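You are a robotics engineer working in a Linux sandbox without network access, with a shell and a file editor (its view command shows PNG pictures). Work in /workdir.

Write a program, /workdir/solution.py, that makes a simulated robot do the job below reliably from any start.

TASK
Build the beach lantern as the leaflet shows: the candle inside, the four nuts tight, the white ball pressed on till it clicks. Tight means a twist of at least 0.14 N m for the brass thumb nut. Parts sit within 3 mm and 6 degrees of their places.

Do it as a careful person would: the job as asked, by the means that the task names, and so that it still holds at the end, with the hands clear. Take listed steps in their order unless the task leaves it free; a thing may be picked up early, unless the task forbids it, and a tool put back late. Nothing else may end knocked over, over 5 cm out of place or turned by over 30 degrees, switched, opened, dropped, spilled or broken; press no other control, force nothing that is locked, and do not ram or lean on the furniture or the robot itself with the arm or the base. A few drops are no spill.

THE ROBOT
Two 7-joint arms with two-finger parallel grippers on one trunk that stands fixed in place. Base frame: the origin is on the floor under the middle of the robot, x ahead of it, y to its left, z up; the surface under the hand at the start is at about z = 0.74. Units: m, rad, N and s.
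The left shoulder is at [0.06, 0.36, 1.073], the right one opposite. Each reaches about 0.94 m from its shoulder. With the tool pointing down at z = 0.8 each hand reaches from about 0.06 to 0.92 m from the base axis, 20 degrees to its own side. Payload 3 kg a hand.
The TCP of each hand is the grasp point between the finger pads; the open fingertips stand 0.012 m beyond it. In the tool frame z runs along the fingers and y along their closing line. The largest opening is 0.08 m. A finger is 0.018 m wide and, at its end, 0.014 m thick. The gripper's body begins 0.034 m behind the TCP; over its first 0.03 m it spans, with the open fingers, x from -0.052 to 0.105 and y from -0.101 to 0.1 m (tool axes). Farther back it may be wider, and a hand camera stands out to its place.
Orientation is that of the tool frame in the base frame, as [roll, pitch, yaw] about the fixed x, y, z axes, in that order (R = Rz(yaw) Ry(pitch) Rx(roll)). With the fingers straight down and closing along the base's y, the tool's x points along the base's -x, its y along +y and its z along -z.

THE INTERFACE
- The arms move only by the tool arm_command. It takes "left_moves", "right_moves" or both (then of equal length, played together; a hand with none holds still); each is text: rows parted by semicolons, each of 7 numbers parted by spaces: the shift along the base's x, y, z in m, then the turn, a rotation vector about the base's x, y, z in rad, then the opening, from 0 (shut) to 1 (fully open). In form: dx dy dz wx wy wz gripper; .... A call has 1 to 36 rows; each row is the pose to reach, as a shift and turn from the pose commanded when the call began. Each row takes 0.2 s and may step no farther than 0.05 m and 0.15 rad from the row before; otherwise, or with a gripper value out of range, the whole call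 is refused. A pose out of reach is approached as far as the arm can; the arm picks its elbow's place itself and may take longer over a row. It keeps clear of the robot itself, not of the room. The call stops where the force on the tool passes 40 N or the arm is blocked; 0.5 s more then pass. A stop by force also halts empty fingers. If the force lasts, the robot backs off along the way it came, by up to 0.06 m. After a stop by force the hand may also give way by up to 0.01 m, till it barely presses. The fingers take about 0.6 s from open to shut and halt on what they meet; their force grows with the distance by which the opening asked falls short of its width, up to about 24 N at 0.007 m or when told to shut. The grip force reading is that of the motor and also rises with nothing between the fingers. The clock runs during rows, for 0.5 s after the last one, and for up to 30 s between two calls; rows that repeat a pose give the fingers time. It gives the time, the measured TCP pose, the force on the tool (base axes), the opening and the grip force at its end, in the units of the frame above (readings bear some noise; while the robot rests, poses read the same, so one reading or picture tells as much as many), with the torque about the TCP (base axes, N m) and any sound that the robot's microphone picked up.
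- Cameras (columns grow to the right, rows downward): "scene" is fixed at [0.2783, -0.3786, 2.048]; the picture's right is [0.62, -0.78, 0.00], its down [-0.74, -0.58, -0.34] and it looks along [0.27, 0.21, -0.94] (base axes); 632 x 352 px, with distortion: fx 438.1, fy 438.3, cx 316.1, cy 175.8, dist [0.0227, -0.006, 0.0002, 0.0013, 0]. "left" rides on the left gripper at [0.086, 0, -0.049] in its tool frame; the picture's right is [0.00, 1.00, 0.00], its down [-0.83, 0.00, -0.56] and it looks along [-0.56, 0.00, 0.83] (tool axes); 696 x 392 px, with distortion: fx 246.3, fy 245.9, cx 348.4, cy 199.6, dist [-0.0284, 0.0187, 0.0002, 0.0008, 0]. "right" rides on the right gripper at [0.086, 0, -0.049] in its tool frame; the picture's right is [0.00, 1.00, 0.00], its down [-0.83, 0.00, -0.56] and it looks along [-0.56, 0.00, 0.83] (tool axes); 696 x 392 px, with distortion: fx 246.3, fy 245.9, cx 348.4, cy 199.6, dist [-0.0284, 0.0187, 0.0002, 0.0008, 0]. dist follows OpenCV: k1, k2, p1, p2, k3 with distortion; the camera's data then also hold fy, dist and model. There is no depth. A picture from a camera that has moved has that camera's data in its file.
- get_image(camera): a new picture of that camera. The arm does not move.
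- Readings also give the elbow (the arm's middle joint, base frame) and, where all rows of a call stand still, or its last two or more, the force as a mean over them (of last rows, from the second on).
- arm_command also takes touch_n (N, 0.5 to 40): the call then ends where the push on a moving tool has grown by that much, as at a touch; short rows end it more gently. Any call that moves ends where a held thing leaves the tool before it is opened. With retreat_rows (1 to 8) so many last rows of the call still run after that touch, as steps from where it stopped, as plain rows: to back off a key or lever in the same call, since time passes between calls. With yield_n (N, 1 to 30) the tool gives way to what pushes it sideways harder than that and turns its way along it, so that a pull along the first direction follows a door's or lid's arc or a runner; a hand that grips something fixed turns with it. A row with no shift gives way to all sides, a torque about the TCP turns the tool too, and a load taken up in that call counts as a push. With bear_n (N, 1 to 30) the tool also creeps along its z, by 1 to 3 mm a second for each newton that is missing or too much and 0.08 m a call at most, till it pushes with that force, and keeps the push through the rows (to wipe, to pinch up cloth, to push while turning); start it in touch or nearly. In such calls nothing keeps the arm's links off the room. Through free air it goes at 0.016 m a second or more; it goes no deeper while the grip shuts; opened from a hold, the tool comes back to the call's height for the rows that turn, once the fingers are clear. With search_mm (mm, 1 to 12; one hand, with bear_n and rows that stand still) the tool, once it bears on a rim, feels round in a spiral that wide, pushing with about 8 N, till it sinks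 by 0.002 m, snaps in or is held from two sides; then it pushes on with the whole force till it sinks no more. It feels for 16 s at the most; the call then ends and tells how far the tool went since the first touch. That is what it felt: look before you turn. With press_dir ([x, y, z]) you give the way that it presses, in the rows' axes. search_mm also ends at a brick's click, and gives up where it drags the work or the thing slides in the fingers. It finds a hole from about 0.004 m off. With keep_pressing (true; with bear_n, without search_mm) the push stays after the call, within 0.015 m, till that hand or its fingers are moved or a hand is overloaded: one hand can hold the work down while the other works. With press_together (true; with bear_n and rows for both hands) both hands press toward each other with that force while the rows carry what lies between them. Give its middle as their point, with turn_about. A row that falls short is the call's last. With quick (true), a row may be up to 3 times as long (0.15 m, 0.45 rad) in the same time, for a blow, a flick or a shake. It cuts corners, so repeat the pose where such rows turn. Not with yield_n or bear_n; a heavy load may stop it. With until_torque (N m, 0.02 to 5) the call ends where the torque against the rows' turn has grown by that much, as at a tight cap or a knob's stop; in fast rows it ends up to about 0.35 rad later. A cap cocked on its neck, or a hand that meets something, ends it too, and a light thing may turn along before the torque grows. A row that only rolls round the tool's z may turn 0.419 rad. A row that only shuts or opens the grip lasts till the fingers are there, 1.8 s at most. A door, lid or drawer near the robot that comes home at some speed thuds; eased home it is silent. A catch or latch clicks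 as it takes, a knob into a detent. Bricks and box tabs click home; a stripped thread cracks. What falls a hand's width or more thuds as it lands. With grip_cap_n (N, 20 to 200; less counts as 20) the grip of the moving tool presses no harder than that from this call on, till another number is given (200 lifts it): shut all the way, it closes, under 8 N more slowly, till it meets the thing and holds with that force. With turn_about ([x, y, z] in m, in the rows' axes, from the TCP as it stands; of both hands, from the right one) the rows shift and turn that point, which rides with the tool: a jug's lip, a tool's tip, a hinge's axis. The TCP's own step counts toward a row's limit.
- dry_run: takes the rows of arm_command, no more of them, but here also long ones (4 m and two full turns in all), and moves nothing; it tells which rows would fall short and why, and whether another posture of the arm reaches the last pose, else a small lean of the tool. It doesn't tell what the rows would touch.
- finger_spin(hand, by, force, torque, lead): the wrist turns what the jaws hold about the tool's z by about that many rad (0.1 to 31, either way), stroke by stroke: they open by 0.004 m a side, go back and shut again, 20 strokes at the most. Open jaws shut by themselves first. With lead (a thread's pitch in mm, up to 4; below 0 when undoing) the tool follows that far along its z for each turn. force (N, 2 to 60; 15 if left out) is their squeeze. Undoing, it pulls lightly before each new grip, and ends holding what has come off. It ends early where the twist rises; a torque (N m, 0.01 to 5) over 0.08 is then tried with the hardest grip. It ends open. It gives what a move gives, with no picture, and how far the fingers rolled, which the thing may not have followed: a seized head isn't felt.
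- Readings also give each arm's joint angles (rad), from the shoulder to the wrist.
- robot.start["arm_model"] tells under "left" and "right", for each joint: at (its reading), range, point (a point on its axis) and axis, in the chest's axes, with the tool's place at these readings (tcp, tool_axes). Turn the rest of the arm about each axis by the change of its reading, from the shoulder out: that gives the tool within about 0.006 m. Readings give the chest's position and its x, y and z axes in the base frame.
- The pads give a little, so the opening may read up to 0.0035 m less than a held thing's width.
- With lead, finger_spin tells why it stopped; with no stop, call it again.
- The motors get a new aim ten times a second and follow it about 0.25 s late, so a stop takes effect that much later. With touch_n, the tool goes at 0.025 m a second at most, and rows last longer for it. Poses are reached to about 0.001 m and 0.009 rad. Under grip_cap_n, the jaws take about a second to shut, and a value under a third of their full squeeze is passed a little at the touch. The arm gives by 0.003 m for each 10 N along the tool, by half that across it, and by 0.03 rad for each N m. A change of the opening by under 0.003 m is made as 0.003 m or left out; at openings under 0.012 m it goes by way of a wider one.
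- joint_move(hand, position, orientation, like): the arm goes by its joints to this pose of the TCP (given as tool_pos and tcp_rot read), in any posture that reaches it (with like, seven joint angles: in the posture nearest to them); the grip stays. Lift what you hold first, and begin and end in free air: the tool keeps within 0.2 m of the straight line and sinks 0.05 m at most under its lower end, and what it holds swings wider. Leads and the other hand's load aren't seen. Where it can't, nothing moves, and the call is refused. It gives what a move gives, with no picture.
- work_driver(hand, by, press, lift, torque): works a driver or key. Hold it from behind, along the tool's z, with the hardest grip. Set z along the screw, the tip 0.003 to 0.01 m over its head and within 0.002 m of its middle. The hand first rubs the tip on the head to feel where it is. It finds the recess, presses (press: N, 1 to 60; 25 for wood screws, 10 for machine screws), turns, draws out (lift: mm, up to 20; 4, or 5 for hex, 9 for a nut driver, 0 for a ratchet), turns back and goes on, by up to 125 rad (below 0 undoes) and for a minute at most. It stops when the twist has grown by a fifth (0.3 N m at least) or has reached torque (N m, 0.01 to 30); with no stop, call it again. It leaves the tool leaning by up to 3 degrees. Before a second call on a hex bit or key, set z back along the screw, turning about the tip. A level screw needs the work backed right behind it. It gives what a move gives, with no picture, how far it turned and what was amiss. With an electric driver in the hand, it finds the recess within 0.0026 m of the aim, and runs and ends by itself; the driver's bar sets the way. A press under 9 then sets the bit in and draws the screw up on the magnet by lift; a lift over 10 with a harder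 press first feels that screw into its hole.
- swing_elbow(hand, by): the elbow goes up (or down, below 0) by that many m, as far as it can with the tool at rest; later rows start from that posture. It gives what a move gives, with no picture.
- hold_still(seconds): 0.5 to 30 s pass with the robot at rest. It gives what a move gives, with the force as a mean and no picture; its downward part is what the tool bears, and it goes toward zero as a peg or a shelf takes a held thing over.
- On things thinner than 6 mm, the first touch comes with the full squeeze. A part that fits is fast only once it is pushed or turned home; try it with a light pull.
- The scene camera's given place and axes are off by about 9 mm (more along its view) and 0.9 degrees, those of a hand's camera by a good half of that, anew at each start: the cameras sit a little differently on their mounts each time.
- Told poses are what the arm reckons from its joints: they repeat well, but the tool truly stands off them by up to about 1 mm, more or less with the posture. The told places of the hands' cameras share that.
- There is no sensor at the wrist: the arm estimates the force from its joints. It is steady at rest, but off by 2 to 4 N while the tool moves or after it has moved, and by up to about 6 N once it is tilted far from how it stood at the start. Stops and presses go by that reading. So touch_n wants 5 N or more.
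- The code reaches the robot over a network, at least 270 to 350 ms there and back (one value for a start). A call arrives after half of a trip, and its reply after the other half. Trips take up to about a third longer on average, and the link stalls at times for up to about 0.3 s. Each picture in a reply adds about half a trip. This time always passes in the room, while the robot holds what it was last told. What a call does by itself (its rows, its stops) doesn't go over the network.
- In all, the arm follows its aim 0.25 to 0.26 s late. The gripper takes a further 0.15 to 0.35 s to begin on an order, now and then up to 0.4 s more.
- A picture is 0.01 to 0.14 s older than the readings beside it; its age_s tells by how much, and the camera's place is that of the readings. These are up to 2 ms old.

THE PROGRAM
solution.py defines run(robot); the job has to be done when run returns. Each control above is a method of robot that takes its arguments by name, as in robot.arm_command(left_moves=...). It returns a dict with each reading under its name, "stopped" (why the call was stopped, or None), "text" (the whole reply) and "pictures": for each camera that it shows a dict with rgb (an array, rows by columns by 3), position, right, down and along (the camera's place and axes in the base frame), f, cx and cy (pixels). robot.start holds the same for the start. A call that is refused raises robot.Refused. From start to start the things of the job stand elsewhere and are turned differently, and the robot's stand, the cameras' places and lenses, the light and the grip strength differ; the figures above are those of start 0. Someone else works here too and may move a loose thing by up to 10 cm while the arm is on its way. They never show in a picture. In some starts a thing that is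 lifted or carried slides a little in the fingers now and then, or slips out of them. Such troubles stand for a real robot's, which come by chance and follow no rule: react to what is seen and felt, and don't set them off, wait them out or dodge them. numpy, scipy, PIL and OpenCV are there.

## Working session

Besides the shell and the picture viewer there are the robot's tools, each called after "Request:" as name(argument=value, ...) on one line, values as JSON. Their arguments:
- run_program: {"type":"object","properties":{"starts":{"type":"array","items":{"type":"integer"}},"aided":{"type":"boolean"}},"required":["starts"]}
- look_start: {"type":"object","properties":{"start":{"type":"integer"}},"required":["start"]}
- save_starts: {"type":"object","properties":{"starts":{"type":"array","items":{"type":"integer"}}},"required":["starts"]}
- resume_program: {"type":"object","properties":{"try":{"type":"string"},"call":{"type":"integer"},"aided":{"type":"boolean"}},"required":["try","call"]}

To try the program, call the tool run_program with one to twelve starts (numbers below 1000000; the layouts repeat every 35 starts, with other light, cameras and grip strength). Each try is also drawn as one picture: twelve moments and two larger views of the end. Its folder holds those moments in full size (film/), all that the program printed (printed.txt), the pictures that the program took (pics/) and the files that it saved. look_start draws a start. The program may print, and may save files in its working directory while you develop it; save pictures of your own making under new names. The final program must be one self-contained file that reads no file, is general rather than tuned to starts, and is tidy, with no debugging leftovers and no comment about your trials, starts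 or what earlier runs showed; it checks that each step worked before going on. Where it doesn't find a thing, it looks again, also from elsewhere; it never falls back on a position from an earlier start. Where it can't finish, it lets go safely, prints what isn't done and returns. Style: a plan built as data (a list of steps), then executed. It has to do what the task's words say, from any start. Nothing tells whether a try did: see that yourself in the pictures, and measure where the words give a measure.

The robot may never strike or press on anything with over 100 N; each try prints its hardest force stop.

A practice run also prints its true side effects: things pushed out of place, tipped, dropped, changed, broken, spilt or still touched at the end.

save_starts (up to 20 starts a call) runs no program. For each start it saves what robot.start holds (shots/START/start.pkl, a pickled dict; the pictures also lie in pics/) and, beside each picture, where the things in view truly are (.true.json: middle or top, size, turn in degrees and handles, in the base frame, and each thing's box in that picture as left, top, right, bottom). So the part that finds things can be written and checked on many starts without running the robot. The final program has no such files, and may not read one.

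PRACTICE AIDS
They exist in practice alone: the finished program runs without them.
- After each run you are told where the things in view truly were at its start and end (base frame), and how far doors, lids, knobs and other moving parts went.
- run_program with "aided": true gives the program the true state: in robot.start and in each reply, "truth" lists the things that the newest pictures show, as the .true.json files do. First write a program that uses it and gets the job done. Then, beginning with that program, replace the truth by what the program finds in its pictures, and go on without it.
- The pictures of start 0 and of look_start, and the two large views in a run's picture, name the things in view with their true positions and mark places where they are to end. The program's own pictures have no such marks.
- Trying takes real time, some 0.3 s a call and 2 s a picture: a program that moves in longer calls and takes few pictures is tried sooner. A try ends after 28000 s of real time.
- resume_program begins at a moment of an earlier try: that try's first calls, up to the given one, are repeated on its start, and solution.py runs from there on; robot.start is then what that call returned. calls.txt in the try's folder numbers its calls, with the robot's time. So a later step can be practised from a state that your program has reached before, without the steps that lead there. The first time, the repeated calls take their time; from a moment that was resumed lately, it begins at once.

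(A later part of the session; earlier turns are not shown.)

```bash
cd /workdir; cat src/40_arm.py src/50_scene.py
```

```text
# ---------------------------------------------------------------------------------------------
# The arms
# ---------------------------------------------------------------------------------------------

PITCH_MM = 0.8


class Posture:
    """About how an arm stands at a tool pose, with its elbow up."""

    def __init__(self, tool, shoulder, side):
        axis = tool[:3, 2]
        plumb = axis[2] < -0.9995
        flange = forearm = tool[:3, 3] - 0.207 * axis - shoulder
        for _ in range(3):
            outward = unit(flange * (1, 1, 0) if plumb else forearm - axis * (forearm @ axis))
            centre = flange - 0.088 * outward
            reach, azimuth = np.linalg.norm(centre), np.arctan2(centre[1], centre[0])
            pitch = 0.2117 + np.arccos(min(1, (reach ** 2 + 0.0476) / (0.7856 * reach))) - np.arcsin(centre[2] / reach)
            forearm = np.cos(pitch) * heading(azimuth) - np.sin(pitch) * UP
        ahead, aside, _ = outward @ tool[:3, :3]
        hinge = tool[:3, :3] @ (aside, -ahead, 0)
        self.reach, self.centre, self.forearm, self.inward = reach, shoulder + centre, forearm, -side * hinge
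        self.bend = np.arctan2(forearm @ outward, forearm @ axis)
        self.roll = np.arccos(np.clip(hinge @ heading(azimuth + QUARTER), -1, 1))
        self.turn = wrapped(np.arctan2(-aside, -ahead) + side * QUARTER / 2)     # from the middle of its range
        # With a tilted tool and a nearly straight wrist the arm would swing about.
        self.calm = plumb or (self.bend > 0.22 and self.roll < 1.3)
        self.possible = self.calm and 0.25 < reach < 0.714 and abs(self.turn) < 2.65

    @property
    def wrist(self):
        return pose(self.centre, np.c_[np.cross(self.forearm, self.inward), self.inward, -self.forearm])


class Arm:
    """One arm, with what is known of its tool and its camera."""

    def __init__(self, robot, name):
        self.robot, self.name = robot, name
        self.side = 1 if name == "left" else -1
        self.shoulder = np.array([0.06, 0.36 * self.side, 1.073])
        self.home = stance((0.38, 0.38 * self.side, 1.05))
        self.gate = stance((0.55, 0.34 * self.side, 1.05))      # here a twist of the arm hardly moves its elbow
        self.mount_error = np.eye(4)
        self.wood = unit(np.array([1.0, 0.62, 0.27]))
        self.bias = np.eye(4)
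        self.opening = FULL_OPENING
        self.held = None
        self.source = None      # the tool pose at which it took what it holds
        self.heard = ""
        self.note(robot.start)
        self.tool = self.reading
        # Small differences from the usual mount are only the readings' noise.
        offset = (inverse(self.reading @ MOUNT) @ camera_pose(robot.start["pictures"][name]))[:3, 3]
        self.mount = MOUNT @ pose(offset * (np.abs(offset) > 0.0025))

    def note(self, reply):
        self.reply = reply
        self.reading = pose(reply[self.name + "_tool_pos"],
                            Rotation.from_euler("xyz", reply[self.name + "_tcp_rot"]).as_matrix())
        self.gap = reply[self.name + "_finger_gap"]
        self.joints = np.array(reply[self.name + "_joint angles"])
        self.heard += reply.get("heard") or ""

    def look(self):
        """Takes a picture; its camera data also tell best where the tool stands."""
        view = View(self.robot.get_image(camera=self.name)["pictures"][self.name], self)
        self.tool = view.tool
        self.bias = inverse(self.reading) @ view.tool
        return view

    def azimuth(self, tool):
        return np.arctan2(*(tool[:3, 3] - self.shoulder)[1::-1])

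    def posture(self, tool):
        return Posture(tool, self.shoulder, self.side)

    def wrist_turn(self, tool):
        return self.posture(tool).turn

    def elbow_y(self, tool):
        """About where the elbow is at a pose; a turn of the wrist takes it along a little."""
        flange = tool @ pose(-0.207 * UP)
        return (flange[1, 3] - 0.44 * np.sin(self.azimuth(flange))
                - 0.022 * (self.wrist_turn(tool) - self.side * QUARTER / 2))

    def strain(self, tool):
        """How awkward a pose is, and the way up from it; infinite if out of reach or near the other hand."""
        here = self.posture(tool)
        if not here.possible or min(self.side * carry(tool, [(0, 0, 0), (0, 0, -0.207)])[:, 1]) < -0.16:
            return np.inf
        above = self.posture(shifted(tool, (0.99 - tool[2, 3]) * UP))
        if not above.possible:
            return np.inf
        return (15 * max(0, here.reach - 0.65, above.reach - 0.65) + 0.12 * max(0, abs(here.turn) - 0.8) ** 2
                + np.linalg.norm(tool[:2, 2]) * (2.5 + 10 * max(0, 0.45 - here.bend)) + 0.7 * here.roll)

    def vantage(self, place, height):
        """A point at the height, about over a place, that is within easy reach and away from the walls."""
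        x, y = min(place[0, 3], 0.74), self.side * np.clip(self.side * place[1, 3], -0.13, 0.4)
        offset = np.array([x, y]) - self.shoulder[:2]
        return np.append(self.shoulder[:2] + unit(offset) * np.clip(np.linalg.norm(offset), 0.46, 0.7), height)

    def line(self, start, goal, step):
        """Poses from start to goal, no farther apart than step; the wrist keeps to its range."""
        yaws = [self.wrist_turn(p) + self.azimuth(p) - self.side * QUARTER / 2 for p in (start, goal)]
        lean, last_lean = (turn(-yaw * UP) @ p[:3, :3] for yaw, p in zip(yaws, (start, goal)))
        swing, shift = turn_vector(last_lean @ lean.T), goal[:3, 3] - start[:3, 3]
        angle = np.linalg.norm((yaws[1] - yaws[0]) * UP + swing)
        count = max(1, int(np.ceil(max(np.linalg.norm(shift) / step, angle / 0.13))))
        return [pose(start[:3, 3] + k * shift,
                     turn((yaws[0] + k * (yaws[1] - yaws[0])) * UP) @ turn(k * swing) @ lean)
                for k in np.arange(1, count + 1) / count]

    def play(self, poses, **options):
        """Runs one call through the poses and tells whether it was stopped."""
        rows = [(*(p[:3, 3] - self.tool[:3, 3]), *turn_vector(p[:3, :3] @ self.tool[:3, :3].T),
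                 self.opening / FULL_OPENING) for p in poses]
        text = "; ".join(" ".join(f"{value:.5f}" for value in row) for row in rows)
        self.note(self.robot.arm_command(**{self.name + "_moves": text}, **options))
        stopped = bool(self.reply["stopped"])
        self.tool = self.reading @ self.bias if stopped or "bear_n" in options else poses[-1]
        return stopped

    def follow(self, poses, **options):
        """Runs through any number of poses and tells whether it was stopped."""
        while poses:
            turned_by = np.cumsum([np.linalg.norm(turn_vector(b[:3, :3] @ a[:3, :3].T))
                                   for a, b in zip([self.tool] + poses, poses[:36])])
            count = int((turned_by < 3).sum())
            if self.play(poses[:count], **options):
                return True
            poses = poses[count:]
        return False

    def go(self, *goals, step=0.04, first=()):
        """Moves through free air along straight lines, resting at each goal."""
        poses = list(first)
        for goal in goals:
            poses += self.line(poses[-1] if poses else self.tool, goal, step) + [goal]
        if self.follow(poses):
            raise Trouble(f"the {self.name} hand was stopped on its way")
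        if np.linalg.norm((self.reading @ self.bias - self.tool)[:3, 3]) > 0.006:
            self.tool = self.reading @ self.bias
            raise Trouble(f"the {self.name} hand fell short")

    def twist_for(self, goal):
        """By how much the upper arm's two roll joints are set too far against each other for a goal.

        That swings the elbow aside; when the arm reaches far, it should keep a little inward.
        """
        wanted = -self.side * np.clip(2 * (apart(goal, pose(self.shoulder)) - 0.55), 0, 0.3)
        return self.joints[0] - self.joints[2] - wanted

    def untwist(self, goal):
        excess = self.twist_for(goal)
        if abs(excess) > 0.15:
            with contextlib.suppress(self.robot.Refused):
                self.note(self.robot.joint_move(
                    hand=self.name, position=list(self.reply[self.name + "_tool_pos"]),
                    orientation=list(self.reply[self.name + "_tcp_rot"]),
                    like=(self.joints + 0.65 * excess * np.array([-1, 0, 1, 0, 0, 0, 0])).tolist()))
                self.tool = self.reading @ self.bias

    def aim(self, place):
        """The tool pose that brings the held part into a place.

        The wrist can't make very small turns, so then the part's underside alone is aimed.
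        """
        tool = place @ inverse(self.held.place)
        if np.linalg.norm(turn_vector(tool[:3, :3] @ self.tool[:3, :3].T)) < 0.012:
            return pose(place[:3, 3] - self.tool[:3, :3] @ self.held.place[:3, 3], self.tool[:3, :3])
        return tool

    def holds(self):
        """Whether the fingers still have what they took."""
        return self.held is not None and 0.4 * self.held.kind.width < self.gap < self.held.kind.width + 0.005

    def feel(self, goal, step=0.004, force=6):
        """Moves gently to the goal and tells whether it touched something on the way."""
        return self.follow(self.line(self.tool, goal, step) + [goal], touch_n=force)

    def set_fingers(self, opening):
        self.opening = opening
        self.play([self.tool])

    def spin(self, angle, torque, floor):
        """Screws the nut between the fingers down, and rolls the open hand back, no lower than the floor.

        Gives the angle that the fingers went, and whether the twist reached the torque.
        """
        rotation = self.tool[:3, :3]
        self.note(self.robot.finger_spin(hand=self.name, by=float(angle), force=45, torque=torque, lead=PITCH_MM))
        went, tight = abs(self.reply.get("fingers rolled", 0)), "torque asked for" in (self.reply["stopped"] or "")
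        self.opening = NUT.opening
        x, y, z = self.look().tool[:3, 3]
        self.go(pose((x, y, max(z, floor)), rotation))
        return went, tight


# ---------------------------------------------------------------------------------------------
# What stands where, and how much room that leaves
# ---------------------------------------------------------------------------------------------

class Clutter:
    """Bodies, each a solid with its pose, made ready for clearance checks."""

    def __init__(self, bodies):
        self.bodies = [(solid, inverse(place)) for solid, place in bodies]
        wires = [carry(place, solid.wire) for solid, place in bodies]
        self.boxes = np.array([(wire.min(axis=0), wire.max(axis=0)) for wire in wires])
        self.points = np.vstack(wires)

    def room(self, other, frame, most=0.03):
        """The gap between these bodies and the others, which are placed at the frame."""
        return min(self.gap_to(carry(frame, other.points), most),
                   other.gap_to(carry(inverse(frame), self.points), most))

    def gap_to(self, points, most):
        points = points[((points > self.boxes.min(axis=(0, 1)) - most) & (points < self.boxes.max(axis=(0, 1)) + most)).all(axis=1)]
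        if len(points):
            near = ((self.boxes[:, 0] - most < points.max(axis=0)) & (self.boxes[:, 1] + most > points.min(axis=0))).all(axis=1)
            for k in np.flatnonzero(near):
                solid, into = self.bodies[k]
                most = min(most, solid.distance(carry(into, points)).min())
        return most


def fixed_together(solids):
    return [(solid, np.eye(4)) for solid in solids]


def as_before(kind, place, earlier):
    """A nut's ends look alike, so it is taken to point the way that it did when it was last there."""
    for part in earlier if kind is NUT else ():
        if part.kind is NUT and apart(part.place, place) < 0.04 and part.place[:3, 2] @ place[:3, 2] < -0.5:
            return overturned(NUT, place)
    return place


class Scene:
    """The lantern so far, base first, and the loose parts and the fixtures, as last seen."""

    def __init__(self):
        self.lantern, self.loose, self.fixtures = [], [], []
        self.bounds = None
        self.failed = []        # tool poses from which a part could not be taken

    def furnish(self, views):
        """Finds the table's edges, the leaflet and the walls."""
        front, right, left = table_bounds(views)
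        leaflet = find_leaflet(views)
        back = leaflet[0, 3] + 0.2
        self.bounds = (front, back - 0.01), (right, left)
        self.fixtures = Part(LEAFLET, leaflet).bodies() + fixed_together(
            [box((front, back), (right - 0.1, right - 0.005), (TABLE, 1.3)),
             box((back, back + 0.1), (right, left), (TABLE, 1.3))])
        strip = find_strip(views, leaflet)
        if strip is not None:
            self.fixtures += Part(STRIP, strip).bodies()

    def add_racks(self):
        """Takes the racks to lie under the rows of posts and panes."""
        for kind, half_width, overhang, height in ((POST, 0.018, 0.03, 0.01), (PANE, 0.057, 0.03, 0.02)):
            row = np.array([part.place[:2, 3] for part in self.of_kind(kind)])
            if len(row) > 1:
                along = np.linalg.svd(row - row.mean(axis=0))[2][0]
                self.fixtures.append((slab(np.ptp(row @ along) / 2 + overhang, half_width, 0, height),
                                      upright(*row.mean(axis=0), TABLE, np.arctan2(along[1], along[0]))))

    def identify(self, views, held=()):
        """Finds the lantern and the loose parts afresh; each hides its place from those after it."""
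        if self.lantern:
            self.find_lantern(views, [np.eye(4)], self.lantern_guesses(views))
        earlier, self.loose = self.loose, []
        for kind in (BASE, FRAME, POST, PANE, HOOD, CANDLE, CUP, NUT, BALL):
            missing = self.missing(kind, held)
            for place in find(views, kind, missing, self.bounds, self.screens()) if missing else []:
                if not self.on_lantern(place):
                    self.loose.append(Part(kind, as_before(kind, place, earlier)))

    def screens(self, without=None):
        """The leaflet and the parts that may hide others."""
        parts = self.lantern + [part for part in self.loose if part is not without and part.kind is not FRAME]
        return self.fixtures[:1] + [body for part in parts for body in part.bodies()]

    def missing(self, kind, held=()):
        return kind.count - sum(part.kind is kind for part in [*self.lantern, *self.loose, *held])

    def on_lantern(self, place):
        return bool(self.lantern) and np.abs((inverse(self.origin) @ place)[:2, 3]).max() < 0.06

    def lantern_guesses(self, views):
        """Moves that would bring the lantern's uppermost blue plate to where such a plate shows."""
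        plate = [part for part in self.lantern if part.kind.tint == "blue"][-1]
        for _, place in candidates(views, replace(plate.kind, rest=plate.place[2, 3] - TABLE), self.bounds)[:3]:
            yield from (way @ inverse(level(plate.place)) for way in ways_round(plate.kind, place))

    def find_lantern(self, views, likely, unlikely):
        """Corrects the lantern's place, starting from guesses at how it has been moved."""
        def attempt(change):
            parts = [Part(part.kind, change @ part.place) for part in self.lantern]
            near = sorted(views, key=lambda view: apart(view.camera, parts[0].place))[:4]
            correction, fit = refine_together(near, [part for part in parts if part.kind is not PANE], parts[0].place,
                                              (0.005, 0.005, 0.06), (8, 5, 3, 2, 1.5), parts)
            return fit.share - 0.02 * abs(yaw_of(change)), correction @ change

        results = [attempt(change) for change in likely]
        if max(share for share, _ in results) < 0.62:
            results += [attempt(change) for change in unlikely]
        share, change = max(results, key=lambda pair: pair[0])
        if share < 0.42:
            raise Trouble("the lantern is not to be seen")
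        self.move_lantern(change)

    def shows_filled(self, views, seat):
        """Whether the views show a part in the seat."""
        _, fit = refine(views, seat.kind, self.origin @ seat.place, (0.001, 0.001, 0.001, FIXED, FIXED, FIXED),
                        (3, 2, 1.5), [body for part in self.lantern if part is not seat.part for body in part.bodies()])
        return fit.share > seat.sure

    def begin_lantern(self, base):
        self.loose.remove(base)
        base.place = upright(*base.place[:2, 3], TABLE, yaw_of(base.place))
        self.lantern = [base] + [Part(ROD, base.place @ upright(*rod, 0)) for rod in RODS]

    def move_lantern(self, change):
        for part in self.lantern:
            part.place = change @ part.place

    @property
    def origin(self):
        """The frame in which the seats are given."""
        return self.lantern[0].place

    def of_kind(self, kind):
        return [part for part in self.loose if part.kind is kind]

    def top(self):
        """The height of the tallest part."""
        return max([TABLE + ROD_TOP] + [part.place[2, 3] + part.kind.shape.height for part in self.lantern])

    def bodies(self, without=None):
        return self.fixtures + [body for part in self.lantern + self.loose if part is not without for body in part.bodies()]

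    def misgiving(self, tool):
        """How often a part could not be taken from about this pose."""
        return sum(apart(tool, other) < 0.015 and np.abs(tool - other).max() < 0.4 for other in self.failed)
```

```bash
cd /workdir; cat src/55_planning.py src/90_run.py
```

```text
# ---------------------------------------------------------------------------------------------
# Choosing grips, places and ways
# ---------------------------------------------------------------------------------------------

HAND_BODY, WRIST_BODY = Clutter(fixed_together(HAND)), Clutter(fixed_together(WRIST))


def headroom(body, frame):
    return carry(frame, body.points)[:, 2].min() - TABLE


class Judge:
    """Rates tool poses for taking or leaving one part: lower is better, infinite won't do."""

    def __init__(self, scene, part):
        self.clutter = Clutter(scene.bodies(without=part))
        self.fingers = Clutter(fixed_together(finger_solids(part.kind.opening)))
        self.wall = scene.bounds[1][0]
        self.known = {}

    def rate(self, arm, tool):
        key = (arm, (tool.round(4) + 0.0).tobytes())
            elbow_room = arm.elbow_y(tool) - self.wall
            self.known[key] = arm.strain(tool) + (30 * max(0, 0.17 - elbow_room) if elbow_room > 0.125 else np.inf)
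            if self.known[key] < np.inf:
                self.known[key] += self.crowding(arm, tool)

    def crowding(self, arm, tool):
        cost = 0.0
        for body, frame, weight, ample in ((HAND_BODY, tool, 20, 0.02), (WRIST_BODY, arm.posture(tool).wrist, 80, 0.03)):
            room = min(self.clutter.room(body, frame), headroom(body, frame))
            if room < 0.004:
                return np.inf
            cost += weight * max(0, ample - room)
        finger_room = self.clutter.room(self.fingers, shifted(tool, 0.003 * UP), 0.012)
        return np.inf if finger_room < 0.002 else cost + 40 * (0.012 - finger_room)


@dataclass
class Transfer:
    """Which arm takes which part by which grip, and the pose in which it leaves it."""

    cost: float
    arm: Arm
    part: Part
    grip: np.ndarray
    goal: np.ndarray


def leverage(kind, grip):
    """How far from the part's middle a grip holds it; a shift aside counts extra."""
    return np.linalg.norm(grip[:3, 3] - kind.shape.height / 2 * UP) + 0.25 * np.linalg.norm(grip[:2, 3])


def best_transfer(scene, arms, parts, grips, goals):
    """The easiest way to bring one of the parts, by one of the grips, into one of the poses, or None."""
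    best = Transfer(np.inf, None, None, None, None)
    for part in parts:
        judge = Judge(scene, part)
        least = min(leverage(part.kind, grip) for grip in grips)
        takes = [(arm.strain(part.settled @ grip), arm, grip) for arm in arms for grip in grips]
        for strain, arm, grip in sorted(takes, key=lambda take: take[0]):
            if strain >= best.cost:
                break
            tool = part.settled @ grip
            cost = judge.rate(arm, tool) + 40 * (leverage(part.kind, grip) - least) + scene.misgiving(tool)
            for goal in goals if cost < best.cost else []:
                total = cost + judge.rate(arm, goal @ grip) + 0.1 * abs(arm.wrist_turn(goal @ grip) - arm.wrist_turn(tool))
                if total < best.cost:
                    best = Transfer(total, arm, part, grip, goal)
    return best if best.arm else None


def toppled_grips(part):
    """Ways to take a toppled part by its waist: a cost, the part, the tool's tilt and pose,
    and the sense in which the tool has to tilt to raise the part's top."""
    kind = part.kind
    ends = [part.place] + [overturned(kind, part.place)] * (kind is POST)
    askews = (0,) if kind is POST else np.arange(12) * np.pi / 6 if lean_of(part.place) > 2.8 else (0, 0.25, -0.25)
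    for place, askew, sense, tilt in itertools.product(ends, askews, (1, -1), TILTS):
        waist = carry(place, kind.waist * UP)
        take = stance(waist, np.arctan2(*place[1::-1, 2]) + askew + (sense < 0) * np.pi, tilt)
        take = take @ pose(min(0, (waist[2] - TABLE - lowest_grip(tilt)) / np.cos(tilt)) * UP)
        if Clutter(part.bodies()).room(HAND_BODY, take) > 0.004:
            yield 3 * abs(askew) * np.sin(lean_of(place)), Part(kind, place), tilt, take, sense


def best_righting(scene, arms, part):
    """The best way to tip a toppled part so far that it drops onto its foot, or None.

    Failing that, it is laid on its side somewhere else. The elbow strays as the hand swings,
    so that is done well away from the wall.
    """
    kind, judge = part.kind, Judge(scene, part)
    body = Clutter(fixed_together(kind.shape.solids))
    spots = free_spots(scene, part, inward=0.4)
    takes = [(cost + judge.rate(arm, take) + scene.misgiving(take), arm, held, tilt, take, sense)
             for cost, held, tilt, take, sense in toppled_grips(part) for arm in arms]
    leans = [(7 * lean, lean) for lean in np.arange(0, kind.steady + 0.01, 0.1)]
    leans += [(20 + 4 * abs(lean - QUARTER), lean) for lean in (QUARTER, 1.75, 1.9)]
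    best = Transfer(np.inf, None, None, None, None)
    for cost, arm, held, tilt, take, sense in sorted(takes, key=lambda option: option[0]):
        grip = inverse(held.place) @ take
        for penalty, lean in leans if cost < best.cost else ():
            swung = tilt + sense * (lean_of(held.place) - lean)
            leave = resting(kind, stance((0, 0, 0), 0, swung) @ inverse(grip)) @ grip
            drop = max(0, lowest_grip(swung) + TABLE - leave[2, 3], 0.006 - headroom(HAND_BODY, leave))
            least = cost + penalty + 150 * drop + 2.5 * np.linalg.norm(leave[:2, 2])
            for spot, yaw in itertools.product(spots, np.arange(12) * np.pi / 6) if drop < 0.012 else ():
                if least < best.cost:
                    tool = upright(*spot[:2, 3], drop, yaw) @ leave
                    total = (cost + penalty + 150 * drop + judge.rate(arm, tool)
                             + 40 * max(0, 0.27 - arm.elbow_y(tool) + judge.wall))
                    if total < best.cost and judge.clutter.room(body, tool @ inverse(grip)) > 0.02:
                        best = Transfer(total, arm, held, grip, tool @ inverse(grip))
    return best if best.arm else None


def free_spots(scene, part, site=None, inward=0.16):
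    """A few places on the table, not far off and so far from the wall, with room all round for a small part."""
    (front, _), (right, left) = scene.bounds
    points = grid(TABLE, (max(front + 0.08, 0.38), 0.74), (right + inward, left - 0.1), 0.02).reshape(-1, 3)
    points = points[np.hypot(points[:, 0] - 0.06, np.abs(points[:, 1]) - 0.36) > 0.4]
    reach = np.linalg.norm(part.kind.shape.wire[:, :2], axis=1).max()
    bodies = scene.bodies(without=part) + ([] if site is None else Part(BASE, site).bodies())
    others = np.vstack([carry(place, solid.wire) for solid, place in bodies])
    tall = others[:, 2] > TABLE + 0.04
    room, hand_room = (cKDTree(some[:, :2]).query(points[:, :2])[0] for some in (others, others[tall]))
    cost = (np.linalg.norm(points - part.place[:3, 3], axis=1)
            + 8 * np.maximum(0, 0.05 + reach - room) + 4 * np.maximum(0, 0.12 - hand_room))
    spots = []
    for k in np.argsort(cost):
        spot = pose(points[k])
        if len(spots) < 6 and room[k] > max(reach + 0.025, 0.065) and all(apart(spot, other) > 0.05 for other in spots):
            spots.append(spot)
    return spots


def building_sites(scene, base):
    """Poses for the base, best first, each with the small parts that are in the way there."""
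    small = [part for part in scene.loose if part.kind.turns == 0]
    heavy = Clutter(scene.fixtures + [body for part in scene.loose if part not in [base, *small] for body in part.bodies()])
    plate = BASE.shape.solids[0]
    footprint = Clutter(fixed_together([plate]))
    radii = np.array([part.kind.shape.wire[:, 0].max() for part in small])
    centres = np.array([part.place[:3, 3] for part in small]) + 0.01 * UP
    front = scene.bounds[0][0]
    here = level(base.place)
    places = [here] + [upright(*point, yaw) for point in grid(TABLE, (0.44, 0.64), (-0.1, 0.06), 0.01).reshape(-1, 3)
                       for yaw in yaw_of(here) + np.arange(-3, 3) * QUARTER / 6]
    sites = []
    for place in places:
        rods = carry(place, square(0.047, 0))
        reach = np.hypot(rods[:, 0] - 0.06, np.abs(rods[:, 1]) + 0.36).max()
        if reach < 0.75 and np.abs(rods[:, 1]).max() < 0.15 and rods[:, 0].min() > front + 0.05:
            room = heavy.room(footprint, place, 0.06)
            gaps = plate.distance(carry(inverse(place), centres)) - radii
            if room > (0.012 if place is not here else -np.inf):
                cost = (10 * max(0, reach - 0.7) + 20 * (0.06 - room) + 0.3 * (place is not here)
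                        + 3 * np.linalg.norm(place[:2, 3] - (0.52, -0.02))
                        + np.interp(gaps, (0.03, 0.06), (0.7, 0)).sum())
                sites.append((cost, place, [part for part, gap in zip(small, gaps) if gap < 0.03]))
    return [site[1:] for site in sorted(sites, key=lambda site: site[0])]


def clear_way(scene, arm, goal, floor):
    """Waypoints up, across and down to the goal, with all that the hand holds above the floor."""
    held = arm.held.bodies() if arm.held else []
    hand = Clutter(fixed_together(HAND + finger_solids(arm.opening)) + held)
    clutter = Clutter(scene.bodies())

    def room(tool):
        return min(clutter.room(hand, tool), clutter.room(WRIST_BODY, arm.posture(tool).wrist))

    def drawn_back(tool, back):
        back = np.clip(apart(tool, pose(arm.shoulder)) - 0.42, 0, back)
        return shifted(untilted(tool), -back * heading(arm.azimuth(tool)))

    def ways(first, last):
        """The straight one, and those with the hand upright, and drawn back, while it turns."""
        yield [first, last]
        for back in (0, 0.08, 0.16):
            yield [first, drawn_back(first, back), drawn_back(last, back), last]

    ends = arm.tool, goal
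    hang = max(end[2, 3] - carry(end, hand.points)[:, 2].min() for end in ends)
    lowest = max(floor + hang, min(end[2, 3] for end in ends))
    for margin in (0.02, 0.008, 0.003):
        for height in np.arange(lowest, 1.12, 0.02):
            tops = [shifted(end, max(0, height - end[2, 3]) * UP) for end in ends]
            needed = min(margin, *(0.8 * room(top) for top in tops))
            reach = max(0.715, *(arm.posture(top).reach + 0.005 for top in tops))
            for way in ways(*tops) if needed > min(margin, 0.009) - 1e-6 else ():
                poses = [p for a, b in zip(way, way[1:]) for p in arm.line(a, b, 0.02)]
                if all(p.calm and 0.25 < p.reach < reach for p in map(arm.posture, poses)) and all(room(p) >= needed for p in poses):
                    return way + [goal]
    raise Trouble(f"there is no clear way for the {arm.name} hand")


# ---------------------------------------------------------------------------------------------
# The plan, in the leaflet's order
# ---------------------------------------------------------------------------------------------

TRIES = 6


def plan():
    """The steps, each with what it does in words, its action and the action's arguments."""
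    cup = Seat(CUP, pose(0.017 * UP), BASE_TOP, (BASE, 1))
    candle = Seat(CANDLE, pose(0.0185 * UP), 0.035, (CUP, 1))
    posts = [Seat(POST, upright(*rod, 0.016, (k + 2) * QUARTER), ROD_TOP, (ROD, 1), sure=0.6)
             for k, rod in enumerate(RODS)]
    panes = [Seat(PANE, upright(0, 0, BASE_TOP, k * QUARTER) @ pose((0, 0.047, 0)), 0.12, (POST, 2), sure=0.58)
             for k in range(4)]
    frame = Seat(FRAME, pose(0.12 * UP), ROD_TOP, (ROD, 4), sight=0.04, aside=-0.026)
    nuts = [Seat(NUT, pose((*RODS[k], 0.13)), ROD_TOP, (ROD, 1), proud=0.0066, straight=True, sight=0.018)
            for k in (0, 2, 1, 3)]
    hood = Seat(HOOD, pose(0.123 * UP), 0.13, (FRAME, 1))
    ball = Seat(BALL, pose(0.1686 * UP), 0.179, (HOOD, 1), proud=0.005, straight=True)
    return [
        ("look over the table", Builder.survey),
        ("bring the base within reach", Builder.place_base),
        ("set the cup into the base", Builder.insert, cup),
        ("stand the candle in the cup", Builder.insert, candle),
        *[(f"slide post {k} over its rod", Builder.insert, post) for k, post in enumerate(posts, 1)],
        *[(f"slide pane {k} into its grooves", Builder.insert, pane) for k, pane in enumerate(panes, 1)],
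        ("lay the top frame on", Builder.insert, frame),
        *[(f"screw nut {k} on", Builder.screw_on, nut) for k, nut in enumerate(nuts, 1)],
        *[(f"tighten nut {k}", Builder.tighten, nut) for k, nut in enumerate(nuts, 1)],
        ("set the hood into the frame", Builder.insert, hood),
        ("set the ball on the hood's pin", Builder.insert, ball),
        ("press the ball till it clicks", Builder.press_home, ball),
        ("take the hands away", Builder.withdraw),
    ]


def carry_out(robot, builder, name, action, *arguments):
    """Does a step, looking anew before each further try; tells whether it got done."""
    for attempt in range(TRIES):
        try:
            if attempt:
                builder.look_again()
            action(builder, *arguments)
            return True
        except (Trouble, robot.Refused) as trouble:
            print(f"Could not {name}: {trouble}.")
    return False


def run(robot):
    builder = Builder(robot)
    steps = plan()
    for k, step in enumerate(steps):
        if not carry_out(robot, builder, *step):
            carry_out(robot, builder, *steps[-1])
            print("Not done: " + "; ".join(name for name, *_ in steps[k:-1] or steps[-1:]) + ".")
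            return
    print("The lantern is built.")
```

```bash
cd /workdir; cat src/60_steps.py
```

```text
# ---------------------------------------------------------------------------------------------
# The steps
# ---------------------------------------------------------------------------------------------

LOOKOUTS = {"left": ((0.38, 0.05), (0.68, 0.05), (0.68, 0.2), (0.68, 0.35), (0.38, 0.3)),
            "right": ((0.38, -0.17), (0.68, -0.17), (0.72, -0.38), (0.38, -0.38))}
VARIATIONS = ((0, 0, 0), (0.03, 0.04, 0.25), (-0.03, 0.02, -0.25))                      # ahead, inward, yaw
CIRCUIT = ((0, 0, 0), (-1.4, 0, 0), (0, 0.3, 0.06), (1.4, 0, 0), (0, -0.4, 0.03))       # yaw, tilt, set back
NUDGES = ((0, 0), (0, 0), (0.001, 0), (-0.001, 0), (0, 0.0008), (0, -0.0008))           # along the tool's x and y
HOVER = 0.06
THREAD_START = 0.0025           # a nut that is the right way up stops at least so far above the frame
FREE_THREAD = 36                # how far a nut turns on its rod before it nears the frame
SNUG = 0.15                     # the twist at which running a nut down ends
TIGHT = (0.2, 0.18, 0.2, 0.17, SNUG)    # the twists asked for in turn, as the pads may slip at the hardest
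PRESSES = (26, 34, 39)


@dataclass(eq=False)
class Seat:
    """Where a part belongs."""

    kind: Kind
    place: np.ndarray           # in the base's frame
    entry: float                # height of its underside where it first meets the lantern
    guides: tuple               # the kind of part that it has to meet, and how many of the nearest
    proud: float = 0.0018       # how far above its place a light push may leave it
    straight: bool = False      # whether the fingers have to point straight down
    sight: float = 0.028        # how far above the entry it lets the camera see the guides
    aside: float = 0.0          # how far along the tool's x it is held out of the way for that
    sure: float = 0.42          # the share of its edges that have to show to prove it there
    part: Part = None           # the part that fills it

    @property
    def grips(self):
        return [grip for grip in self.kind.grips if not self.straight or grip[2, 2] < -0.999]

    @property
    def depth(self):
        return self.entry - self.place[2, 3]


class Builder:
    """The robot at work on the lantern."""

    def __init__(self, robot):
        self.arms = [Arm(robot, "left"), Arm(robot, "right")]
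        self.scene = Scene()
        self.overviews = 0
        self.offered = None     # the seat over which a part was last held

    # Getting about

    def nearer_arm(self, place):
        return min(self.arms, key=lambda arm: apart(pose(arm.shoulder), place))

    def steer(self, arm, goal, floor=None):
        """Goes over all parts to the goal; the arm is untwisted before its elbow goes out toward a wall."""
        def way(end):
            return clear_way(self.scene, arm, end, floor or self.scene.top() + 0.02) if self.scene.fixtures else [end]

        was_out, goes_out = (arm.side * arm.elbow_y(end) > 0.33 for end in (arm.tool, goal))
        if goes_out and (not was_out or abs(arm.twist_for(goal)) > 0.35) and not arm.held:
            arm.go(*way(arm.gate))
            arm.untwist(goal)
        arm.go(*way(goal))

    def park(self, but=None):
        for arm in self.arms:
            if arm is not but and apart(arm.tool, arm.home) > 0.01:
                self.steer(arm, arm.home)

    def travel(self, arm, goal, floor=None):
        self.park(but=arm)
        self.steer(arm, goal, floor)

    def rise(self, arm):
        """Goes straight up, gently at first, till the hand and its load are above all parts."""
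        hang = arm.held.kind.shape.height + 0.012 if arm.held else 0.015
        lift = self.scene.top() + 0.02 + hang - arm.tool[2, 3]
        if lift > 0.002:
            gentle = arm.line(arm.tool, shifted(arm.tool, min(lift, 0.03) * UP), 0.01)
            arm.go(shifted(arm.tool, lift * UP), step=0.03, first=gentle)

    # Looking

    def tour(self, arm, stances):
        """Takes a picture from each of the stances, which are above everything."""
        if not arm.held:
            arm.opening = FULL_OPENING
        views = []
        for tool in stances:
            self.travel(arm, tool)
            views.append(arm.look())
        return views

    def overview(self):
        """Pictures of the whole table, from other places than the last time."""
        ahead, inward, yaw = VARIATIONS[self.overviews % len(VARIATIONS)]
        self.overviews += 1
        return [view for arm in self.arms for view in self.tour(
            arm, [stance((x + ahead, y - arm.side * inward, 1.05), yaw) for x, y in LOOKOUTS[arm.name]])]

    def circuit(self, arm, place, height, steps=CIRCUIT):
        """Pictures of one place from several sides."""
        centre = arm.vantage(place, height)
        azimuth = arm.azimuth(pose(centre))
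        return self.tour(arm, [stance(centre - back * heading(azimuth), azimuth + yaw, tilt) for yaw, tilt, back in steps])

    def survey(self):
        """Calibrates the hand cameras on the blue plates, and finds the fixtures and the parts."""
        views = self.overview()
        for arm in self.arms:
            arm.wood = unit(np.median([view.wood for view in views if view.arm is arm], axis=0))
        plates = [(kind, likeliest(views, kind, ((0.3, 1.0), (-0.6, 0.36)))) for kind in (BASE, FRAME)]
        for arm in reversed(self.arms):
            views += self.circuit(arm, plates[0][1], 0.93)
        if calibrate(views, plates).share < 0.7:
            raise Trouble("the pictures don't agree with each other")
        self.scene.furnish(views)
        self.scene.identify(views)
        self.scene.add_racks()

    def get_clear(self):
        """Lifts both hands off whatever they were at, as far as they will go."""
        for arm in self.arms:
            if arm.held and not arm.holds():
                self.let_go(arm)
            with contextlib.suppress(Trouble):
                self.rise(arm)

    def look_again(self):
        """Gets the hands clear and finds everything anew."""
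        self.get_clear()
        if self.scene.fixtures:
            self.scene.identify(self.overview(), self.in_hand())

    def in_hand(self):
        return [arm.held for arm in self.arms if arm.held]

    def loose(self, kind):
        parts = self.scene.of_kind(kind)
        if not parts:
            raise Trouble(f"no {kind.name} is to be seen")
        return parts

    def confirm(self, views, part):
        """Corrects a loose part's place from close by."""
        bodies = self.scene.bodies(without=part)
        place, fit = refine(views, part.kind, part.place, (0.004, 0.004, *part.play), (8, 5, 3, 2, 1.5), bodies)
        if fit.shares[-1] < (0.4 if len(views) == 1 else 0.3):
            raise Trouble(f"the {part.kind.name} is not where it was")
        if not part.stands and clearance(part.kind, place) < 0.004:
            place = resting(part.kind, place, views[-1].camera[:3, 3] - place[:3, 3])
        part.place = place

    def check_hold(self, arm):
        """Measures how the part sits in the fingers; gives the picture."""
        if not arm.holds():
            raise Trouble(f"the {arm.held.kind.name} is not in the fingers")
        view = arm.look()
        arm.held.place = refine_held(view, arm.held.kind, arm.held.place)
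        return view

    def sight_seat(self, view, seat):
        """Corrects the lantern's place from a picture, and gives the seat's by its guides."""
        scene = self.scene
        around = scene.lantern + ([Part(view.held.kind, view.tool @ view.arm.held.place)] if view.held else [])
        change, fit = refine_together([view], [part for part in scene.lantern if part.kind is not PANE], scene.origin,
                                      (0.003, 0.003, 0.02), (6, 4, 3, 2, 1.5), around)
        if fit.share < 0.4:
            raise Trouble("the lantern is not where it was")
        scene.move_lantern(change)
        place = scene.origin @ seat.place
        kind, count = (seat.kind, 1) if seat.part else seat.guides
        guides = sorted((part for part in scene.lantern if part.kind is kind), key=lambda part: apart(part.place, place))
        change, _ = refine_together([view], guides[:count], place, (0.001, 0.001, 0.01 if count > 1 else FIXED),
                                    (3, 2, 1.5), around)
        return change @ place

    # Handling loose parts

    def pick(self, transfer):
        arm, part = transfer.arm, transfer.part
        arm.opening = part.kind.opening
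        self.travel(arm, shifted(part.settled @ transfer.grip, HOVER * UP))
        views = []
        for height in (0.02, 0):
            views.append(arm.look())
            self.confirm(views, part)
            tool = part.settled @ transfer.grip
            if arm.feel(shifted(tool, height * UP)):
                self.scene.failed.append(tool)
                raise Trouble(f"the hand met something on its way to the {part.kind.name}")
        arm.set_fingers(0)
        self.scene.loose.remove(part)
        arm.held, arm.source = Part(part.kind, inverse(transfer.grip)), tool
        if not arm.holds():
            self.scene.failed.append(tool)
            raise Trouble(f"the fingers missed the {part.kind.name}")

    def let_go(self, arm):
        arm.set_fingers(arm.held.kind.opening)
        arm.held = None

    def set_down(self, arm, tool):
        """Lowers the held part at about the tool pose till it is borne, and leaves it there."""
        self.travel(arm, shifted(tool, 0.035 * UP), TABLE + 0.035)
        arm.feel(shifted(tool, -0.004 * UP), step=0.002)
        part = Part(arm.held.kind, resting(arm.held.kind, tool @ arm.held.place))
        self.scene.loose.append(part)
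        self.let_go(arm)
        self.rise(arm)
        return part

    def put_back(self):
        for arm in self.arms:
            if arm.held:
                self.set_down(arm, arm.source)

    def move(self, part, spots):
        """Stands a part in one of the spots on the table."""
        goals = [way for spot in spots for way in ways_round(part.kind, spot)]
        transfer = best_transfer(self.scene, self.arms, [part], part.kind.grips, goals)
        if not part.kind.turns and (transfer is None or transfer.cost > 4):
            transfer = best_transfer(self.scene, self.arms, [part], cramped_grips(part.kind), goals)
        if transfer is None:
            raise Trouble(f"the {part.kind.name} can't be reached")
        self.pick(transfer)
        part = self.set_down(transfer.arm, transfer.goal @ transfer.grip)
        self.confirm([transfer.arm.look()], part)
        return part

    def inspect(self, part):
        """Finds a toppled part anew from close by; what it leant on may be gone."""
        x, y, _ = part.middle
        views = self.circuit(self.nearer_arm(part.place), pose(part.middle), self.scene.top() + 0.05)
        places = find(views, part.kind, 2, ((x - 0.09, x + 0.09), (y - 0.09, y + 0.09)), self.scene.screens(without=part))
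        places = [place for place in places if np.linalg.norm(Part(part.kind, place).middle - part.middle) < 0.03]
        if not places:
            raise Trouble(f"the {part.kind.name} is not where it was")
        part.place = as_before(part.kind, places[0], [part])

    def stand_up(self, part):
        self.inspect(part)
        if not part.stands:
            transfer = best_righting(self.scene, self.arms, part)
            if transfer is None:
                raise Trouble(f"the toppled {part.kind.name} can't be reached")
            arm, leave = transfer.arm, transfer.goal @ transfer.grip
            part.place = transfer.part.place
            self.pick(replace(transfer, part=part))
            self.rise(arm)
            along = upright(*leave[:2, 3], arm.tool[2, 3], arm.azimuth(leave) - arm.azimuth(arm.tool))
            self.travel(arm, along @ pose(rotation=untilted(arm.tool)[:3, :3]))
            self.set_down(arm, leave)
            self.look_again()

    def fetch(self, seat):
        """Picks up a part for the seat, unless a hand has one; gives the arm and the part's way round."""
        scene = self.scene
        for _ in range(6):
            place = scene.origin @ seat.place
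            goals = ways_round(seat.kind, place)
            for arm in self.arms:
                if arm.held:
                    judge = Judge(scene, arm.held)
                    cost, k = min((judge.rate(arm, goal @ inverse(arm.held.place)), k) for k, goal in enumerate(goals))
                    if cost < np.inf and (not seat.straight or arm.held.place[2, 2] < -0.998):
                        return arm, inverse(place) @ goals[k]
                    self.put_back()
                    self.look_again()
            parts = self.loose(seat.kind)
            transfer = best_transfer(scene, self.arms, [part for part in parts if part.stands], seat.grips, goals)
            if transfer:
                self.pick(transfer)
                self.rise(transfer.arm)
                return transfer.arm, inverse(place) @ transfer.goal
            if parts[0].stands:
                self.move(parts[0], free_spots(scene, parts[0]))
            else:
                self.stand_up(parts[0])
        raise Trouble(f"no grip on the {seat.kind.name} suits its place")

    # Working on the lantern

    def line_up(self, arm, seat, way, nudge):
        """Brings the held part to just above its entry; gives the tool pose that would seat it."""
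        place = self.scene.origin @ seat.place
        seated = place @ way @ inverse(arm.held.place) @ pose((seat.aside, 0, 0))
        self.travel(arm, shifted(seated, (self.scene.top() + seat.sight + 0.002 - place[2, 3]) * UP))
        self.offered = seat
        for height, aside in ((seat.sight, seat.aside), (0.006, 0)):
            place = self.sight_seat(self.check_hold(arm), seat)
            seated = arm.aim(place @ way) @ pose((nudge[0] + aside, nudge[1], 0))
            if arm.feel(shifted(seated, (seat.depth + height) * UP)):
                raise Trouble(f"the {seat.kind.name} met something above its place")
        arm.look()
        return arm.aim(place @ way) @ pose((*nudge, 0))

    def offer(self, seat):
        """Lowers a part into the seat as far as a light push takes it; gives the arm that holds it."""
        arm, way = self.fetch(seat)
        for attempt, nudge in enumerate(NUDGES):
            seated = self.line_up(arm, seat, way, nudge)
            if not arm.feel(shifted(seated, (seat.depth - 0.006) * UP), step=0.0015):
                arm.feel(shifted(seated, -0.006 * UP), step=0.003, force=10)
            # A long part that keeps stopping just short has slid in the fingers.
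            if arm.look().tool[2, 3] - seated[2, 3] < seat.proud + 0.005 * (attempt > 1 and seat.depth > 0.05):
                return arm
            arm.go(shifted(arm.tool, (seated[2, 3] + seat.depth + 0.02 - arm.tool[2, 3]) * UP), step=0.008)
        if not seat.kind.turns:
            self.rise(arm)
            self.put_back()
        raise Trouble(f"the {seat.kind.name} won't go in")

    def accept(self, views, seat):
        """Counts the seat's part to the lantern, if the views show it there."""
        if self.scene.shows_filled(views, seat):
            seat.part = Part(seat.kind, self.scene.origin @ seat.place)
            self.scene.lantern.append(seat.part)

    def is_filled(self, seat):
        """Whether the seat has its part; looks, if the part has gone missing over it."""
        if not seat.part and self.offered is seat and self.scene.missing(seat.kind, self.in_hand()):
            place = self.scene.origin @ seat.place
            self.accept(self.circuit(self.nearer_arm(place), place, self.scene.top() + 0.07, CIRCUIT[::2]), seat)
        return seat.part is not None

    def leave(self, arm, seat):
        """Takes the open hand off a part, and checks that the part has stayed in its seat."""
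        arm.go(shifted(arm.tool, 0.012 * UP), step=0.006)
        views = [arm.look()]
        self.rise(arm)
        self.accept(views + [arm.look()], seat)
        if not seat.part:
            raise Trouble(f"the {seat.kind.name} does not show in its place")

    def hover(self, seat, height, opening):
        """Brings the handier hand straight down to a height over the origin of a seat's part."""
        judge = Judge(self.scene, seat.part)
        cost, arm, tool = min(((judge.rate(arm, tool), arm, tool) for arm in self.arms for tool in
                               (stance(seat.part.place[:3, 3] + height * UP, yaw) for yaw in np.arange(24) * np.pi / 12)),
                              key=lambda option: option[0])
        if cost == np.inf:
            raise Trouble(f"the {seat.kind.name} can't be reached")
        arm.opening = FULL_OPENING / 2
        self.travel(arm, shifted(tool, 0.04 * UP))
        for above in (0.02, 0):
            place = self.sight_seat(arm.look(), seat)
            arm.opening = arm.opening if above else opening
            if arm.feel(pose(place[:3, 3] + (height + above) * UP, tool[:3, :3])):
                raise Trouble(f"the hand met something on its way to the {seat.kind.name}")
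        return arm

    def turn_nut(self, arm, seat, angle, torque):
        """Spins a nut as Arm.spin does, and follows the lantern, which the hand may drag along."""
        nut = (self.scene.origin @ seat.place)[:3, 3]
        result = arm.spin(angle, torque, nut[2] + NUT_GRIP)
        view = arm.look()
        before = self.scene.origin
        guesses = [upright(*view.tool[:2, 3], 0, yaw) @ pose((*-nut[:2], 0)) for yaw in np.arange(0.16, -1.2, -0.08)]
        self.scene.find_lantern([view], guesses[1:4], guesses[:1] + guesses[4:])
        if abs(yaw_of(self.scene.origin @ inverse(before))) > 0.5:
            raise Trouble("the lantern turns with the nut")
        return result

    # The steps of the plan

    def place_base(self):
        """Brings the base to where both hands reach all of it."""
        scene = self.scene
        if self.in_hand():
            self.put_back()
            self.look_again()
        base = self.loose(BASE)[0]
        for site, in_the_way in building_sites(scene, base)[:1]:
            for part in in_the_way:
                self.move(part, free_spots(scene, part, site))
            if apart(site, base.place) > 0.001:
                base = self.move(base, [site])
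            return scene.begin_lantern(base)
        raise Trouble("there is no room to build in")

    def insert(self, seat):
        if not self.is_filled(seat):
            arm = self.offer(seat)
            self.let_go(arm)
            self.leave(arm, seat)

    def screw_on(self, seat):
        """Runs a nut down its rod till it is snug on the frame."""
        if self.is_filled(seat):
            return
        arm = self.offer(seat)
        if (inverse(self.scene.origin) @ arm.tool @ arm.held.place)[2, 3] < seat.place[2, 3] + THREAD_START:
            self.rise(arm)
            arm.held.place = overturned(NUT, arm.held.place)
            self.put_back()
            raise Trouble("the nut slides past its thread, so it is upside down")
        arm.held = None
        remaining = FREE_THREAD
        for _ in range(12):
            went, tight = self.turn_nut(arm, seat, np.clip(remaining, 2.4, 18), SNUG)
            remaining -= went
            if tight:
                break
        self.leave(arm, seat)

    def tighten(self, seat):
        """Takes a fresh grip on a nut and turns it by short strokes till it stands a hard twist."""
        arm = self.hover(seat, NUT_GRIP, NUT.opening)
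        for torque in TIGHT * 4:
            angle, enough = (0.4, 0.35) if torque > SNUG else (2, 0.5)
            went, tight = self.turn_nut(arm, seat, angle, torque)
            if tight and went < enough:
                return self.rise(arm)
        raise Trouble("the nut does not grow tight")

    def press_home(self, seat):
        """Presses on the ball with the shut fingertips till it clicks."""
        def clicked():
            return any("snap" in arm.heard for arm in self.arms)

        if not clicked():
            arm = self.hover(seat, seat.kind.shape.height + 0.024, 0)
            for force in PRESSES:
                if not clicked():
                    arm.feel(shifted(arm.tool, -0.03 * UP), step=0.0015, force=force)
            self.rise(arm)
        if not clicked():
            raise Trouble("no click was heard")

    def withdraw(self):
        """Puts back whatever a hand holds, and takes the hands away."""
        self.get_clear()
        self.put_back()
        self.park()
```

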